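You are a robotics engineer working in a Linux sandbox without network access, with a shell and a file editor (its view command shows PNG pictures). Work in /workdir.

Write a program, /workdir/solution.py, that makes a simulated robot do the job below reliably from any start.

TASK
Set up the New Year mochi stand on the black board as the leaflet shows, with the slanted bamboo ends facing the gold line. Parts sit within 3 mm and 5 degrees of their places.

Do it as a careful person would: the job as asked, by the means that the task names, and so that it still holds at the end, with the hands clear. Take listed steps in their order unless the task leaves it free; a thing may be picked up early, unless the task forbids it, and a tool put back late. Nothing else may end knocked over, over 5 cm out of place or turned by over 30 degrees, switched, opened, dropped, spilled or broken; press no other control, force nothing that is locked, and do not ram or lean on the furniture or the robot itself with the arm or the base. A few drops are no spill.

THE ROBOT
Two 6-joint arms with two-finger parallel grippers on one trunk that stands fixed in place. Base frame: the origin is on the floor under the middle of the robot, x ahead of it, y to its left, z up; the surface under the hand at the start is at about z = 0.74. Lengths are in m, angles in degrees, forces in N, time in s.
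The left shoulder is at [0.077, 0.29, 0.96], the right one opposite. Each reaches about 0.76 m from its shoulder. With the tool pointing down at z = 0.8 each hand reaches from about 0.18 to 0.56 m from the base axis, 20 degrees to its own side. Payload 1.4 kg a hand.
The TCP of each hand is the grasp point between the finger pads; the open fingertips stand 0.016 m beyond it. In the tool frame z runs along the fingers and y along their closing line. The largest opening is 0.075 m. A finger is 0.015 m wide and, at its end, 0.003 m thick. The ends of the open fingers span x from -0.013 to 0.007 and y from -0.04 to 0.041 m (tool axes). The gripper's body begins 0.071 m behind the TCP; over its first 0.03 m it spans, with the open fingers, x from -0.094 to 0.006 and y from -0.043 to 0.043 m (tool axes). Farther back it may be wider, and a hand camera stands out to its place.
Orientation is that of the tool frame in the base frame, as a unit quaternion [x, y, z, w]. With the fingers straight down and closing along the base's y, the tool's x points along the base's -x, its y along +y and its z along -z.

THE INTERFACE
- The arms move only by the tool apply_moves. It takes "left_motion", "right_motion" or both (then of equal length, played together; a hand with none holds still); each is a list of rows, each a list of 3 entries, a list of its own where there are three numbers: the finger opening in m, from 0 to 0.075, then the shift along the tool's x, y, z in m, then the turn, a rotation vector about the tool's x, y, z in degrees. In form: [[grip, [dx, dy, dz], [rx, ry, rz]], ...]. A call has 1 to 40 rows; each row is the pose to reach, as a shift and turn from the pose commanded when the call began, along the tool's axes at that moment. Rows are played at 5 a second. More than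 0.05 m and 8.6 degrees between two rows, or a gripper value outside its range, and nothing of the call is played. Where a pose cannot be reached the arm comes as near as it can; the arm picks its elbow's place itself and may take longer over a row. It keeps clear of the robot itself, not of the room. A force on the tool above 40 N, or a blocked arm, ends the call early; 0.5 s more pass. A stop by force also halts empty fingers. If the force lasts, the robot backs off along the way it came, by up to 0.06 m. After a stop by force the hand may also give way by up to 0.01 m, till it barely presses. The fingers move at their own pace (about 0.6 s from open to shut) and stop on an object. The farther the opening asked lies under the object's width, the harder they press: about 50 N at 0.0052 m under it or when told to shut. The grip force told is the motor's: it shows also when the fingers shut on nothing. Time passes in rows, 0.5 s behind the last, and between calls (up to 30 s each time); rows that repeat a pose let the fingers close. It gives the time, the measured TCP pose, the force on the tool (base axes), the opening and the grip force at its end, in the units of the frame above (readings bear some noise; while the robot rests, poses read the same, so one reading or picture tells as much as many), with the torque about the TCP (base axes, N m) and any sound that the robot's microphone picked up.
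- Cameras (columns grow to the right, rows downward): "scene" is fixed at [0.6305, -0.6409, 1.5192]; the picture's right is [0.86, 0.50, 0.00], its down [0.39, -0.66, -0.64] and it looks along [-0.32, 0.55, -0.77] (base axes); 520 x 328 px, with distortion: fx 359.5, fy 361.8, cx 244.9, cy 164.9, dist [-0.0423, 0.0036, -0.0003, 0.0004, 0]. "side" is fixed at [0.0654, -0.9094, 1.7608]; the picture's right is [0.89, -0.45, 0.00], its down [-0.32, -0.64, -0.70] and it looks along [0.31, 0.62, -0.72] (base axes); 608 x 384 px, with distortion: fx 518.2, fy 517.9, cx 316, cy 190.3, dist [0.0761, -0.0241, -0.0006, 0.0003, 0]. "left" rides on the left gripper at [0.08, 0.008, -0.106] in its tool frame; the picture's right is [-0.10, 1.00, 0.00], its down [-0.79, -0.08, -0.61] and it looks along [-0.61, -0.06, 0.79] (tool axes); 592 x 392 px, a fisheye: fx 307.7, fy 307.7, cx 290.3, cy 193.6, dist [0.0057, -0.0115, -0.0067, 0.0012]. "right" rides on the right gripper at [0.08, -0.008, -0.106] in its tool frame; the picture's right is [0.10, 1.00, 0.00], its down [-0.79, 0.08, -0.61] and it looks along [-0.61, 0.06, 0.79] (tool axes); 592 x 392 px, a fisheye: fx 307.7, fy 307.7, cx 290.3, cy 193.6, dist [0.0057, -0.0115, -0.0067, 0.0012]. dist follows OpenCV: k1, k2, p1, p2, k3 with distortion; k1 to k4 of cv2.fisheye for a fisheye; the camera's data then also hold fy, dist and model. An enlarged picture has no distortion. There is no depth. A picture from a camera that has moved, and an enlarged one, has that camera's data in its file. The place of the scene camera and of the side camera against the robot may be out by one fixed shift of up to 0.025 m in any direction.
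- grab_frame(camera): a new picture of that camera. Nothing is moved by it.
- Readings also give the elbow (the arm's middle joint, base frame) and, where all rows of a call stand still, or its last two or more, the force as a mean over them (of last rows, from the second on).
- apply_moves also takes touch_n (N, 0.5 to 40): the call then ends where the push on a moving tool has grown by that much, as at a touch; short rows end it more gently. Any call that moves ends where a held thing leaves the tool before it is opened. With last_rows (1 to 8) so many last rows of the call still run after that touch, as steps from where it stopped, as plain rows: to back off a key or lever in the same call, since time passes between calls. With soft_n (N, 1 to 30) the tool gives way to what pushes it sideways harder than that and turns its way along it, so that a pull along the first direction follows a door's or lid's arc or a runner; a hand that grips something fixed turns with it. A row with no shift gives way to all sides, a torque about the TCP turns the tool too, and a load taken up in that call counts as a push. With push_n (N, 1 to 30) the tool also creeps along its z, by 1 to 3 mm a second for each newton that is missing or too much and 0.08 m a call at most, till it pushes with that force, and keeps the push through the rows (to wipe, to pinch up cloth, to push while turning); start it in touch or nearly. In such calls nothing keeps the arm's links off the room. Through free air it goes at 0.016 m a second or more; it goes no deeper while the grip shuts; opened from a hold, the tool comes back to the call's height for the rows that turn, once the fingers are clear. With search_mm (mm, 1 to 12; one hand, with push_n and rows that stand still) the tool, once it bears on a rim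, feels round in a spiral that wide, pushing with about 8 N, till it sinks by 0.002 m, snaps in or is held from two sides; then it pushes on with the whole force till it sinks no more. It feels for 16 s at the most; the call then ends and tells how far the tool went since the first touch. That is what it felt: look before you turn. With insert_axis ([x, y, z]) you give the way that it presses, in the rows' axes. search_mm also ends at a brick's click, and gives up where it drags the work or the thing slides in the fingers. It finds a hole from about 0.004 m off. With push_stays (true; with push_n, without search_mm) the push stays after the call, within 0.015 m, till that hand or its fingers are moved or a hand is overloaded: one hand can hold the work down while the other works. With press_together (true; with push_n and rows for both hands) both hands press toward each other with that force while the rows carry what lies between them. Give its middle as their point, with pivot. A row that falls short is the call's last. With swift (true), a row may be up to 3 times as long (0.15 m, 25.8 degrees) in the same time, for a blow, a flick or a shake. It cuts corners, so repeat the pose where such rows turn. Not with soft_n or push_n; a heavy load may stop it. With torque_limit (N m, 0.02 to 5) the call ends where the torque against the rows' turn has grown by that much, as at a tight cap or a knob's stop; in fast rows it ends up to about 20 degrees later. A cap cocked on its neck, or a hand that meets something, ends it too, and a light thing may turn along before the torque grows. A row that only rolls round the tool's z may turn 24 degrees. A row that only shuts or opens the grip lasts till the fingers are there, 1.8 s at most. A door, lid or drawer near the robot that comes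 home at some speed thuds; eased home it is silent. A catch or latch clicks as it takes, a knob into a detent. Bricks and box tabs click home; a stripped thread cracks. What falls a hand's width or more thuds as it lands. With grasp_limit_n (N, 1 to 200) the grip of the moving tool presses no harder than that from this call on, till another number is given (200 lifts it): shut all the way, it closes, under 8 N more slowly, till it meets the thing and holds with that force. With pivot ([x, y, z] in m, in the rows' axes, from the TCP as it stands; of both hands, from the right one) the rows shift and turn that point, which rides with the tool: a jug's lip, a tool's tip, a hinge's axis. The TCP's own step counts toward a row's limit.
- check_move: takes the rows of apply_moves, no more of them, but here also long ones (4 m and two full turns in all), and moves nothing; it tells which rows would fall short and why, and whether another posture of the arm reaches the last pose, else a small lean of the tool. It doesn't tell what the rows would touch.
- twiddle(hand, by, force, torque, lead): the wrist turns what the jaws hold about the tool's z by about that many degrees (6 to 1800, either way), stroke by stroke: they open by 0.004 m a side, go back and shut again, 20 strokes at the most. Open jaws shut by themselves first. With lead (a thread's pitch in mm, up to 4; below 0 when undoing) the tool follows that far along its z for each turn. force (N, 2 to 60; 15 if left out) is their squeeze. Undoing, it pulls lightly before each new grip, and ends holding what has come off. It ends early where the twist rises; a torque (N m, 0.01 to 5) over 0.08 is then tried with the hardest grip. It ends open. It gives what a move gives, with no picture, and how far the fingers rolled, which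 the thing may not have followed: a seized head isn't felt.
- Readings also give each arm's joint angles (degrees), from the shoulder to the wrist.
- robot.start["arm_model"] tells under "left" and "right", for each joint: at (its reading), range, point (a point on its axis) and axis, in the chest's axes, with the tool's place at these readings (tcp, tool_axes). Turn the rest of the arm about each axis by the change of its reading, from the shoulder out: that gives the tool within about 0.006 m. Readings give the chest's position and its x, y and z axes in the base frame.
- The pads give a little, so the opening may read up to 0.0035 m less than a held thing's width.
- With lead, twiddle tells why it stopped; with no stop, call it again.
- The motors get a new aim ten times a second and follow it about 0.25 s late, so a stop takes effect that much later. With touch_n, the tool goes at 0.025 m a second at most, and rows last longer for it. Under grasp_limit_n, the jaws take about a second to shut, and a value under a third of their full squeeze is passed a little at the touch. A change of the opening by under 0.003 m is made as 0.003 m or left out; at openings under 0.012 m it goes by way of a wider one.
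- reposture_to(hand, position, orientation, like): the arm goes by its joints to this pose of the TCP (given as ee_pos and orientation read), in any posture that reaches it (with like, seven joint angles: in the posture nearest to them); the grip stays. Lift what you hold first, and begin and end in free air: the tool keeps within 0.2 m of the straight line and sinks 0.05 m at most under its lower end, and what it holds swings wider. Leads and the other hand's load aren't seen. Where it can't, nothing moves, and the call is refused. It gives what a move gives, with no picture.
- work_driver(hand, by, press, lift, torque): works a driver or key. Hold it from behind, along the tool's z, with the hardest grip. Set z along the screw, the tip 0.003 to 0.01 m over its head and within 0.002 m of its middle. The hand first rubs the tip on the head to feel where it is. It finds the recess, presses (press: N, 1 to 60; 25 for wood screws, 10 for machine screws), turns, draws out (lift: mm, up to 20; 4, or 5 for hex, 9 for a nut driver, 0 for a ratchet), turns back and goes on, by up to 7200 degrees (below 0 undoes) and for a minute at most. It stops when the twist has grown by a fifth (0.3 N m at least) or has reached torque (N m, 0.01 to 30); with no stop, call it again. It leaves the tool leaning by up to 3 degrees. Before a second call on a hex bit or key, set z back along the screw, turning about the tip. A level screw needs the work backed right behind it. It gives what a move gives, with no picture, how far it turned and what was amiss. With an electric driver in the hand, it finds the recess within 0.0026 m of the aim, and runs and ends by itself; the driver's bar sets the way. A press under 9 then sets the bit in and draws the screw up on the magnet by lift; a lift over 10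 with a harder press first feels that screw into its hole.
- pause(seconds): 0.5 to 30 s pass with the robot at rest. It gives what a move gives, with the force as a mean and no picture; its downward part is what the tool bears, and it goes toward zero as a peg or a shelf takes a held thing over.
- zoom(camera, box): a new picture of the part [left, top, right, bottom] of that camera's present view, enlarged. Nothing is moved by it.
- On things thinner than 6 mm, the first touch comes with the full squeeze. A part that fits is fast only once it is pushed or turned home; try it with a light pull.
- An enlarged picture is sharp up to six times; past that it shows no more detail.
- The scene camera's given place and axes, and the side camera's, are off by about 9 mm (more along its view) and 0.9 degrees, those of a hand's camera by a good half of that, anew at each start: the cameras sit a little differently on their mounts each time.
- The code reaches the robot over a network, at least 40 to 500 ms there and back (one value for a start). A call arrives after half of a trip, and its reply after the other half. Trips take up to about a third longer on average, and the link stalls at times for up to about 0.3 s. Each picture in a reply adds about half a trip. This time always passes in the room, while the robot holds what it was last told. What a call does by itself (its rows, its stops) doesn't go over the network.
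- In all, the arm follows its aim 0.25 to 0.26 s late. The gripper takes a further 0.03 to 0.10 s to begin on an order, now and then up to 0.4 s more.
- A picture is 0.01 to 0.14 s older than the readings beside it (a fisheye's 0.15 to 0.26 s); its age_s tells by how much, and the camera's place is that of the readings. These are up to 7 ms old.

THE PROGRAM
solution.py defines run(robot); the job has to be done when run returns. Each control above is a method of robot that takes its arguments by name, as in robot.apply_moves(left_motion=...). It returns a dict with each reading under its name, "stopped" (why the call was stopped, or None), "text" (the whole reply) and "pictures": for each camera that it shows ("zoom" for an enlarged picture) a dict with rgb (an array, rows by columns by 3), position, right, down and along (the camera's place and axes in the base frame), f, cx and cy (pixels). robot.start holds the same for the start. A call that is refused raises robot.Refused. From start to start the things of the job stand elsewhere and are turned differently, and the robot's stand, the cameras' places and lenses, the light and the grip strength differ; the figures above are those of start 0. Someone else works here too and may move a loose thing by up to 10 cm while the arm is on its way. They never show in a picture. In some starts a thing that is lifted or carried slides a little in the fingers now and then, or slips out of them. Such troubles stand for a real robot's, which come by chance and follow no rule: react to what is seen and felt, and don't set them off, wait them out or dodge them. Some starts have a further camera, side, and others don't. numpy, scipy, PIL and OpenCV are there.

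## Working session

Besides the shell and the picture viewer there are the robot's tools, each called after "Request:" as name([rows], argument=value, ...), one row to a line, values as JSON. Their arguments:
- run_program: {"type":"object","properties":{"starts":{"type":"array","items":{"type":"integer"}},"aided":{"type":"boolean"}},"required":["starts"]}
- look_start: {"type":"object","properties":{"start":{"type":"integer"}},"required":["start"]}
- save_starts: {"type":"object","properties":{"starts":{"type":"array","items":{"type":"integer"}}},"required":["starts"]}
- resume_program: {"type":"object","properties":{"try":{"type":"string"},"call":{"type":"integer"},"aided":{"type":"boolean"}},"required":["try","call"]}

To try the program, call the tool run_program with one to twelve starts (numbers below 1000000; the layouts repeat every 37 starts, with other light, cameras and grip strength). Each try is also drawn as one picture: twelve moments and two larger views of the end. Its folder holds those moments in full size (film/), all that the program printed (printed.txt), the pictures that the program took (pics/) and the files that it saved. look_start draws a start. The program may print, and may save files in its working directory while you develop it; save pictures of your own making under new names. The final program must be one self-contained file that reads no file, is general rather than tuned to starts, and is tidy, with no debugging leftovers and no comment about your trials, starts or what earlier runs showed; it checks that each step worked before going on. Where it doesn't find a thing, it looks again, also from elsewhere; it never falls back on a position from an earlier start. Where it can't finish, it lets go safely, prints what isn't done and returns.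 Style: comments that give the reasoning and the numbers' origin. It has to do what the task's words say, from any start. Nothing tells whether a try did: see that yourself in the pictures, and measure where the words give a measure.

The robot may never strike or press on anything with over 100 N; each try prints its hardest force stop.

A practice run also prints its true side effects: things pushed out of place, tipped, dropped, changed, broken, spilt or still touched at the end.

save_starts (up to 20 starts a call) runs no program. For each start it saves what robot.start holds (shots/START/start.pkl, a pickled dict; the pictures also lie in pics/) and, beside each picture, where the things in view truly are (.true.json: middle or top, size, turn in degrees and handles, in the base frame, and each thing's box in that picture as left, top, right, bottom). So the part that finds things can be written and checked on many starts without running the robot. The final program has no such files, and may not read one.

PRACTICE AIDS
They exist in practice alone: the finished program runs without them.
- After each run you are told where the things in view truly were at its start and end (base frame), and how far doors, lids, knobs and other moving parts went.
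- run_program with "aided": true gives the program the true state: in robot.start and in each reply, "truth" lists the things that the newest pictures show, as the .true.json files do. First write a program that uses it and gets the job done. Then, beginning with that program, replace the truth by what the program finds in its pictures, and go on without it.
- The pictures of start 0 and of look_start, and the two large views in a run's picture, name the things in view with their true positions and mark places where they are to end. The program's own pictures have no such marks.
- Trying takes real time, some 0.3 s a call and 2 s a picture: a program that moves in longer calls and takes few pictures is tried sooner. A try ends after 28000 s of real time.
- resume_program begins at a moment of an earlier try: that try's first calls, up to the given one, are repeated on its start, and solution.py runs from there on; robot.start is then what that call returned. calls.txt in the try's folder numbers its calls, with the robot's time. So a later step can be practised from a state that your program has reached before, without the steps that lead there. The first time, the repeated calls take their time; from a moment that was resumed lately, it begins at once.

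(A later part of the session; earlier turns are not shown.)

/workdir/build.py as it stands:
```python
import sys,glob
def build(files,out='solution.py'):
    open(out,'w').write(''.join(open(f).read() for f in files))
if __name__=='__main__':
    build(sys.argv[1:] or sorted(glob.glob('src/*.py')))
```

View /workdir/tmp/s.png

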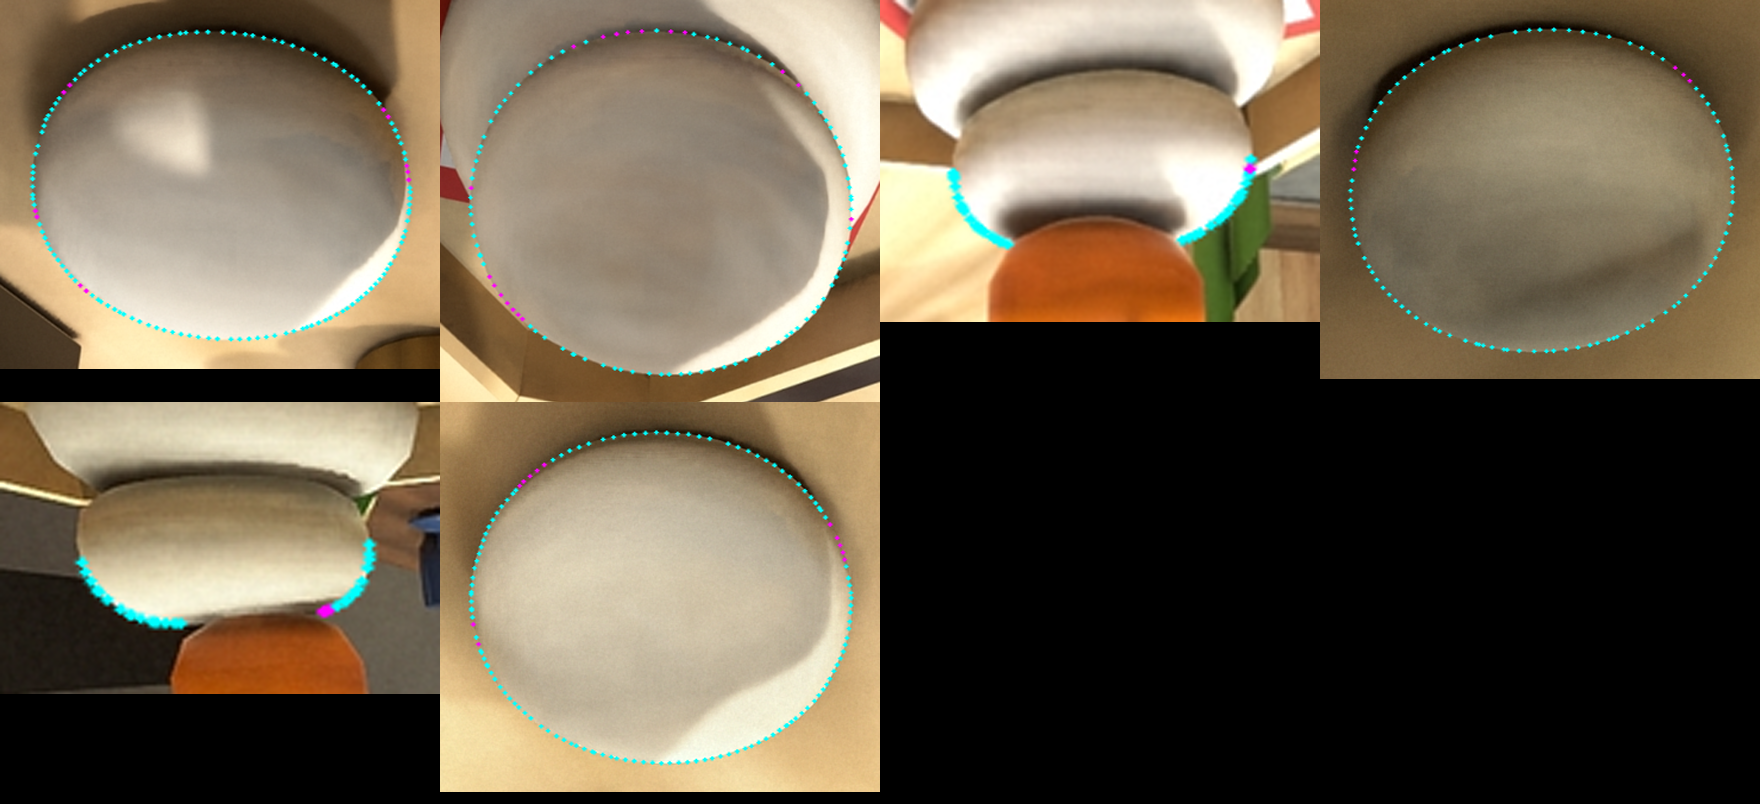

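```bash
cd /workdir && wc -l src/*.py exp/hook.py build.py && cat src/10_geometry.py src/20_kinematics.py src/30_arm.py
```

```text
  161 src/10_geometry.py
   75 src/20_kinematics.py
  183 src/30_arm.py
  253 src/40_vision.py
  227 src/50_shapes.py
   44 src/60_calibration.py
  223 src/70_planning.py
  139 src/80_eyes.py
  197 src/90_job.py
   76 exp/hook.py
    5 build.py
 1583 total
import collections
import itertools

import cv2
import numpy as np
from scipy.spatial import ConvexHull
from scipy.spatial.transform import Rotation

MM = 0.001
DEG = np.pi / 180
TABLE_Z = 0.74
UP = np.array([0.0, 0.0, 1.0])
FAR = 0.04  # distances beyond this don't matter


class Trouble(Exception):
    """A step did not work; the text says what was seen or felt."""


# ---------------------------------------------------------------- poses and solids

def unit(v):
    return v / np.maximum(np.linalg.norm(v, axis=-1, keepdims=True), 1e-12)


def wrap(angle, period=2 * np.pi):
    return (angle + period / 2) % period - period / 2


def rotm(v):
    return Rotation.from_rotvec(v).as_matrix()


def rotv(R):
    return Rotation.from_matrix(R).as_rotvec()


def turn(axis, angle):
    """Rotation about base axis 0, 1 or 2; the angle may be an array."""
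    angle = np.asarray(angle, float)
    R = np.zeros(angle.shape + (3, 3))
    i, j = (axis + 1) % 3, (axis + 2) % 3
    R[..., axis, axis] = 1
    R[..., i, i] = R[..., j, j] = np.cos(angle)
    R[..., j, i] = np.sin(angle)
    R[..., i, j] = -R[..., j, i]
    return R


def pose(R=np.eye(3), p=(0, 0, 0)):
    p = np.asarray(p, float)
    T = np.zeros(np.broadcast_shapes(R.shape[:-2], p.shape[:-1]) + (4, 4))
    T[..., :3, :3], T[..., :3, 3], T[..., 3, 3] = R, p, 1
    return T


def standing(x, y, z, yaw=0.0):
    return pose(turn(2, yaw), (x, y, z))


def yaw_of(T):
    return np.arctan2(T[..., 1, 0] - T[..., 0, 1], T[..., 0, 0] + T[..., 1, 1])


def lean_of(T):
    return np.arccos(np.clip(T[..., 2, 2], -1, 1))


def inv(T):
    return np.linalg.inv(T)


def apply(T, P):
    return P @ np.swapaxes(T[..., :3, :3], -1, -2) + (T[:3, 3] if T.ndim == 2 else T[..., None, :3, 3])


def shifted(T, d):
    return pose(T[..., :3, :3], T[..., :3, 3] + d)


def nudged(T, d):
    """T moved by d[:3] and turned about its own origin by d[3:], both in the outer frame's axes."""
    return pose(rotm(d[..., 3:]) @ T[..., :3, :3], T[..., :3, 3] + d[..., :3])


def offset(A, B):
    """The nudge that takes pose B to pose A."""
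    R = A[..., :3, :3] @ np.swapaxes(B[..., :3, :3], -1, -2)
    v = rotv(R.reshape(-1, 3, 3)).reshape(R.shape[:-1])
    return np.concatenate([A[..., :3, 3] - B[..., :3, 3], v], -1)


class Solid:
    """A convex body, kept as its bounding planes, for lines of sight and for clearance."""

    def __init__(self, points):
        hull = ConvexHull(np.asarray(points, float))
        self.points, self.faces = hull.points, hull.simplices
        self.face_planes, self.neighbours = hull.equations, hull.neighbors
        self.planes = hull.equations[np.unique(hull.equations.round(5), axis=0, return_index=True)[1]]
        self.low, self.high = self.points.min(0), self.points.max(0)

    def distance(self, P):
        """A lower bound of the distance to the body, negative inside."""
        beyond = np.linalg.norm(np.maximum(np.maximum(self.low - P, P - self.high), 0), axis=-1)
        planes = (P @ self.planes[:, :3].T + self.planes[:, 3]).max(-1)
        return np.where(beyond > 0, np.maximum(planes, beyond), planes)

    def hides(self, eye, P, grow):
        """Which sight lines from eye to P pass through the body, grown by that much."""
        a = self.planes[:, :3] @ eye + self.planes[:, 3] - grow
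        b = (P - eye) @ self.planes[:, :3].T
        t = -a / np.where(np.abs(b) < 1e-12, 1e-12, b)
        return np.where(b <= -1e-12, t, 0).max(1, initial=0) < np.where(b > -1e-12, t, 1).min(1, initial=1)

    def outline(self, eye):
        """The edges between faces that turn toward the eye and faces that don't: ends and outward directions."""
        front = self.face_planes[:, :3] @ eye + self.face_planes[:, 3] > 0
        face, corner = np.nonzero(front[:, None] & ~front[self.neighbours])
        outward = unit(self.face_planes[face, :3] + self.face_planes[self.neighbours[face, corner], :3])
        return self.points[self.faces[face, (corner + 1) % 3]], self.points[self.faces[face, (corner + 2) % 3]], outward

    def surface(self, step):
        """Points spread over the surface, about one step apart."""
        found = []
        for a, b, c in self.points[self.faces]:
            n = int(np.ceil(max(np.linalg.norm(a - b), np.linalg.norm(b - c), np.linalg.norm(a - c)) / step * 1.5))
            i, j = np.triu_indices(n + 1)
            found.append((np.outer(i, a) + np.outer(j - i, b) + np.outer(n - j, c)) / n)
        found = np.vstack(found)
        keep = np.unique(np.floor(found / step), axis=0, return_index=True)[1]
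        return np.vstack([self.points[np.unique(self.faces)], found[keep]])


def cuboid(x, y, z):
    """A box from its three spans in mm."""
    return Solid(MM * np.array([(a, b, c) for a in x for b in y for c in z]))


def lathe(profile, centre=(0, 0), sides=12):
    """A round body about an upright axis, from (radius, height) pairs in mm."""
    angles = np.arange(sides) * 2 * np.pi / sides
    return Solid(MM * np.array([(centre[0] + r * np.cos(a), centre[1] + r * np.sin(a), z)
                                for r, z in profile for a in angles]))


def distances(points, needs, bodies):
    """For stacks of points that each need some room: the least distance to the table and to each body."""
    x, y, z = (np.ascontiguousarray(c).ravel() for c in np.moveaxis(points, -1, 0))
    needs, count = np.broadcast_to(needs, points.shape[:-1]).ravel(), points.shape[-2]
    found = np.full((len(x) // count, len(bodies) + 1), FAR)
    found[:, 0] = np.minimum((z - TABLE_Z - needs).reshape(-1, count).min(1), FAR)
    for column, (T, solids) in enumerate(bodies, 1):
        corners = apply(T, np.vstack([solid.points for solid in solids]))
        low, high = corners.min(0) - FAR - needs.max(), corners.max(0) + FAR + needs.max()
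        near = np.nonzero((y > low[1]) & (y < high[1]) & (z < high[2]) & (x > low[0]) & (x < high[0]))[0]
        local = apply(inv(T), np.c_[x[near], y[near], z[near]])
        for solid in solids:
            close = np.all(np.maximum(solid.low - local, local - solid.high) < (FAR + needs[near])[:, None], 1)
            np.minimum.at(found[:, column], near[close] // count, solid.distance(local[close]) - needs[near[close]])
    return found.reshape(points.shape[:-2] + (-1,))

# ---------------------------------------------------------------- the arm's kinematics and its errors

# Link lengths, worked out from robot.start["arm_model"].
SHOULDER_OUT, UPPER_ARM, FOREARM, WRIST_DROP = 0.020, 0.264, np.array([0.245, 0, 0.060]), 0.074
WRIST_TO_TCP = np.array([0.044, 0, 0.1663])
JOINTS = [0, 1, 3, 4, 5, 6]  # the third of the seven readings is a dummy
FINGERS_DOWN = np.diag([-1.0, 1.0, -1.0])


class Kinematics:
    """Closed-form kinematics of one arm; every method takes stacks of joint vectors or poses."""

    def __init__(self, start, side):
        model = start["arm_model"][side]
        self.sign = 1 if side == "right" else -1
        self.base = np.array([*model["point"][0][:2], model["point"][1][2] + start["chest position"][2]])
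        self.low, self.high = np.array(model["range"])[JOINTS].T * DEG

    def links(self, q):
        """The tool's pose, a point on each joint's axis, and the axes."""
        q1, q2, q3, q4, q5, q6 = np.moveaxis(q, -1, 0)
        plane = turn(2, self.sign * q1)
        pitched = plane @ turn(1, q2 + q3 + q4 - np.pi)
        shoulder = self.base + SHOULDER_OUT * plane[..., 0]
        elbow = shoulder + UPPER_ARM * (plane @ turn(1, q2))[..., 2]
        wrist = elbow + plane @ turn(1, q2 + q3 - np.pi / 2) @ FOREARM
        hand = wrist - WRIST_DROP * pitched[..., 2]
        R = pitched @ turn(0, self.sign * (np.pi / 2 - q5)) @ turn(2, -self.sign * q6) @ FINGERS_DOWN
        points = np.stack([shoulder * 0 + self.base, shoulder, elbow, wrist, hand, hand], -2)
        axes = np.stack([self.sign * plane[..., 2], plane[..., 1], plane[..., 1], plane[..., 1],
                         -self.sign * pitched[..., 0], self.sign * R[..., 2]], -2)
        return pose(R, hand + R @ WRIST_TO_TCP), points, axes

    def forward(self, q):
        return self.links(q)[0]

    def jacobian(self, q, point):
        _, points, axes = self.links(q)
        return np.vstack([np.cross(axes, point - points).T, axes.T])

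    def inverse(self, T):
        """Joint angles, elbow up; beyond reach the arm comes out straight, outside its range."""
        R = T[..., :3, :3]
        hand = T[..., :3, 3] - R @ WRIST_TO_TCP - self.base
        swing = np.arctan2(hand[..., 1], hand[..., 0])
        L = turn(2, -swing) @ R @ FINGERS_DOWN
        pitch = np.arctan2(L[..., 0, 2], L[..., 2, 2])
        side = -np.arcsin(np.clip(L[..., 1, 2], -1, 1))
        roll = np.arctan2(L[..., 1, 0], L[..., 1, 1])
        out = np.hypot(hand[..., 0], hand[..., 1]) - SHOULDER_OUT + WRIST_DROP * np.sin(pitch)
        high = hand[..., 2] + WRIST_DROP * np.cos(pitch)
        fore = np.linalg.norm(FOREARM)
        bend = np.arccos(np.clip((out ** 2 + high ** 2 - UPPER_ARM ** 2 - fore ** 2) / (2 * UPPER_ARM * fore), -1, 1))
        q2 = np.arctan2(out, high) - np.arctan2(fore * np.sin(bend), UPPER_ARM + fore * np.cos(bend))
        q3 = bend + np.arctan2(FOREARM[2], FOREARM[0])
        q3 = np.where(bend > 0, q3, -1.0)
        return np.stack([self.sign * swing, q2, q3, pitch + np.pi - q2 - q3,
                         np.pi / 2 - self.sign * side, -self.sign * roll], -1)

    def room(self, q):
        """Least angle left to a joint's end, or to the straight elbow (14 degrees), where the arm is singular."""
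        return np.minimum(np.minimum(q - self.low, self.high - q).min(-1), q[..., 2] - 20 * DEG)

    def weight_torque(self, q):
        """Torque of gravity at each joint, from rough link masses in kg; only its trend matters."""
        T, points, axes = self.links(q)
        middles = [(points[..., i, :] + points[..., i + 1, :]) / 2 for i in (1, 2, 3)]
        masses = zip((1.5, 1.0, 0.45, 0.4, 0.8), middles + [points[..., 5, :], T[..., :3, :] @ [-0.038, 0, -0.1, 1]])
        torque = np.zeros(np.shape(q))
        for n, (mass, centre) in enumerate(masses, 2):
            arms = centre[..., None, :] - points[..., :n, :]
            torque[..., :n] += (np.cross(arms, -9.81 * mass * UP) * axes[..., :n, :]).sum(-1)
        return torque



# The arm's errors, with what is known of them beforehand (mean, spread). They were identified by
# watching the board from many postures. The offsets and the camera's seat change at every start.
OFFSET, GIVE, BACKLASH, SEAT, STAND = (slice(n, n + 6) for n in range(0, 30, 6))
ERROR_MEAN = np.r_[np.zeros(6),
                   np.array([0, -0.04, -0.015, -0.19, -0.3, -0.12]) * DEG,   # per N m on the joint
                   np.array([-0.19, -0.05, 0, 0, -0.07, -0.06]) * DEG,
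                   np.zeros(6),
                   np.array([0, 0, 0, 0, -1.0 * DEG, 0])]
ERROR_SPREAD = np.r_[np.array([0.5, 0.6, 0.6, 2.5, 2.5, 2.5]) * DEG,
                     np.array([0.02, 0.02, 0.02, 0.1, 0.1, 0.1]) * DEG,
                     np.full(6, 0.07 * DEG),
                     [5 * MM] * 3, [0.5 * DEG] * 3,
                     [2 * MM] * 3, [0.3 * DEG] * 3]
STIFFNESS = np.array([80.0, 80, 80, 10, 10, 10])  # N m per radian of lag, from the force readings
OPEN = 0.075


def camera_seat(sign):
    """The hand camera in the tool frame, as the task gives it; columns: right, down, along."""
    axes = np.array([[0.0978 * sign, -0.7867, -0.6096], [0.9952, 0.0775 * sign, 0.0596 * sign], [0, -0.6125, 0.7905]])
    return pose(Rotation.from_matrix(axes).as_matrix(), (0.08, -0.008 * sign, -0.106))


class Arm:
    """Moves one arm in true joint angles, making up for its friction and for the errors of its readings."""

    def __init__(self, robot, side):
        self.robot, self.side = robot, side
        self.kin = Kinematics(robot.start, side)
        self.errors = ERROR_MEAN.copy()
        self.drift = np.eye(4)  # what the calibration leaves over in the present posture, as a look at the board tells
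        self.grip, self.load, self.hold = OPEN, None, None  # the hold is the load's pose in the tool frame
        self.read(robot.start)
        self.aim, self.way, self.astray = self.q.copy(), np.zeros(6), True

    def read(self, reply):
        side = self.side
        self.reported = pose(Rotation.from_quat(reply[side + "_orientation"]).as_matrix(), reply[side + "_ee_pos"])
        self.width, self.squeeze = reply[side + "_gripper_width"], reply[side + "_grasp_force"]
        # Joint readings are rounded to 0.1 degrees; the tool's place, read to 0.1 mm, refines them.
        q = np.array(reply[side + "_joint angles"])[JOINTS] * DEG
        weight = 1 / np.array([1e-4] * 3 + [6e-4] * 3)
        J = np.vstack([self.kin.jacobian(q, self.reported[:3, 3]) * weight[:, None], np.eye(6) / 5e-4])
        miss = np.r_[offset(self.reported, self.kin.forward(q)) * weight, np.zeros(6)]
        self.q = q + np.linalg.lstsq(J, miss, rcond=None)[0]

    # The error model. Errors may be a stack, for the calibration's derivatives.

    def slack(self, q, lag, errors):
        """True minus read joint angles: the gears give, and take up their play, with the torque they carry."""
        torque = STIFFNESS * lag - self.kin.weight_torque(q)
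        return (errors[..., OFFSET] + errors[..., GIVE] * torque
                + errors[..., BACKLASH] * np.tanh(torque / (0.002 * STIFFNESS)))

    def stand(self, errors):
        return nudged(pose(p=self.kin.base), errors[..., STAND]) @ pose(p=-self.kin.base)

    def seat(self, errors=None):
        return nudged(camera_seat(self.kin.sign), (self.errors if errors is None else errors)[..., SEAT])

    def joints(self):
        return self.q + self.slack(self.q, self.aim - self.q, self.errors)

    def tool(self, joints=None):
        return self.drift @ self.stand(self.errors) @ self.kin.forward(self.joints() if joints is None else joints)

    def joints_for(self, T):
        return self.kin.inverse(inv(self.drift @ self.stand(self.errors)) @ T)

    def room(self, joints):
        return self.kin.room(joints - self.errors[OFFSET])

    def lag(self, q, way):
        """How far a joint that turns this way comes to rest behind its aim; measured, about 0.25 degrees scatter."""
        load = np.abs(self.kin.weight_torque(q))
        band = np.array([0.36, 0.2, 0.9, 0.8, 0.62, 0.72]) + np.array([0, 0.125, 0, 0, 1.5, 0]) * load
        return (np.array([0, -0.1, -0.2, 0, 0, 0]) + way * band) * DEG

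    def aim_for(self, joints, way):
        lag = self.lag(joints, way)
        return joints - self.slack(joints, lag, self.errors) + lag

    # Motion

    def reposture(self, T):
        """A move to an absolute pose, after which the aim is known again."""
        self.aim = self.aim_for(self.joints_for(T), 0)
        T = self.kin.forward(self.aim)
        self.read(self.robot.reposture_to(hand=self.side, position=T[:3, 3].tolist(),
                                          orientation=Rotation.from_matrix(T[:3, :3]).as_quat().tolist(),
                                          like=np.insert(self.aim / DEG, 2, 0).tolist()))
        self.way, self.astray = np.zeros(6), False

    def play(self, aims, **options):
        """Sends joint aims as rows, split to keep within a row's limits. Returns why it was stopped, if it was."""
        rows = [self.aim]
        for aim in aims:
            step = offset(self.kin.forward(aim), self.kin.forward(rows[-1]))
            parts = int(max(np.linalg.norm(step[:3]) / 0.046, np.linalg.norm(step[3:]) / (8 * DEG))) + 1
            rows += list(np.linspace(rows[-1], aim, parts + 1)[1:])
        for first in range(1, len(rows), 40):
            steps = inv(self.kin.forward(self.aim)) @ self.kin.forward(np.array(rows[first:first + 40]))
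            motion = [[float(self.grip), T[:3, 3].tolist(), (rotv(T[:3, :3]) / DEG).tolist()] for T in steps]
            reply = self.robot.apply_moves(**{self.side + "_motion": motion}, **options)
            self.read(reply)
            self.aim = rows[first:first + 40][-1]
            stopped = reply["stopped"] or ("short by" in reply["text"] and "a row fell short")
            if stopped:
                self.aim, self.way, self.astray = self.q.copy(), np.zeros(6), True
                return stopped
        return None

    def follow(self, path, rest=0):
        """Runs through true joint angles, each aim led by the lag; a joint with nothing to do is left alone."""
        if self.room(np.asarray(path)).min() < -3 * DEG:
            raise Trouble("the way leads out of the arm's reach")
        at, aim, aims = self.joints(), self.aim, []
        start, way = at, self.way
        surplus = aim - self.aim_for(at, way)  # the friction here beyond the model; it fades within a few degrees
        for goal in path:
            turns = np.abs(goal - at) > 0.04 * DEG
            surplus = np.where(turns & (np.sign(goal - at) != way), 0, surplus)
            way, at = np.where(turns, np.sign(goal - at), way), np.where(turns, goal, at)
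            aim = np.where(turns, self.aim_for(goal, way) + surplus * np.exp(-np.abs(at - start) / (3 * DEG)), aim)
            aims.append(np.clip(aim, self.kin.low + 0.1 * DEG, self.kin.high - 0.1 * DEG))
        self.way = way
        return self.play(aims + aims[-1:] * rest)

    def travel(self, corners, speed=25 * DEG, rest=3):
        """Goes through joint angles, from the first, easing in and out."""
        gone = np.r_[0, np.cumsum(np.abs(np.diff(corners, axis=0) * (1, 1, 1, 0.7, 0.7, 0.7)).max(1))]
        along = gone[-1] * eased(int(gone[-1] / speed * 5) + 2)
        return self.follow(np.array([np.interp(along, gone, angles) for angles in np.transpose(corners)]).T, rest)

    def line(self, T, speed=0.1, rest=2):
        return self.follow(self.joints_for(between(self.tool(), T, speed)), rest)

    def nudge(self, goal, point, tolerance):
        """One small correction of the tool, judged at a point of it. Every joint that moves adds its scatter,
        twice as much if it has to reverse, so the set of joints that promises the least error is taken."""
        at, tool = self.joints(), self.tool()
        miss = offset(goal @ pose(p=point), tool @ pose(p=point)) / tolerance
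        J = self.kin.jacobian(at, apply(self.kin.forward(at), point)) / tolerance[:, None]
        best, least = None, np.inf
        for chosen in itertools.product((0, 1), repeat=6):
            if any(chosen):
                step = np.linalg.lstsq(J * chosen, miss, rcond=None)[0]
                scatter = chosen * np.where(np.sign(step) == self.way, 0.12, 0.24) * DEG * (1, 1.5, 1.5, 1, 1, 1)
                cost = np.sum((miss - J @ step) ** 2) + np.sum((J * scatter) ** 2)
                if cost < least:
                    best, least = step, cost
        return self.follow([at + best], rest=3)

    def settle(self, goal, point, tolerance, tries=6):
        """Corrects until the point is within the tolerances (three shifts, three turns) of its goal."""
        for _ in range(tries):
            if np.all(np.abs(offset(goal @ pose(p=point), self.tool() @ pose(p=point))) < tolerance):
                break
            self.nudge(goal, point, tolerance)

    def approach(self, T, rest=2):
        """A straight move whose last 25 mm are slow: that lands within a millimetre, where a fast one overshoots by two."""
        start = self.tool()
        slow = nudged(T, offset(start, T) * min(1, 0.025 / np.linalg.norm(start[:3, 3] - T[:3, 3])))
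        return self.follow(self.joints_for(np.vstack([between(start, slow, 0.06), between(slow, T, 0.012)])), rest)

    def set_grip(self, opening, rows=2, **options):
        self.grip = opening
        return self.play([self.aim] * rows, **options)


def eased(rows):
    share = np.linspace(0, 1, rows + 1)[1:]
    return (share + share ** 2 * (3 - 2 * share)) / 2


def between(A, B, speed):
    """Poses on the straight way from A to B, five a second, easing in and out."""
    step = offset(B, A)
    rows = int(max(np.linalg.norm(step[:3]) / speed, np.linalg.norm(step[3:]) / (25 * DEG)) * 5) + 2
    return nudged(A, eased(rows)[:, None] * step)
```

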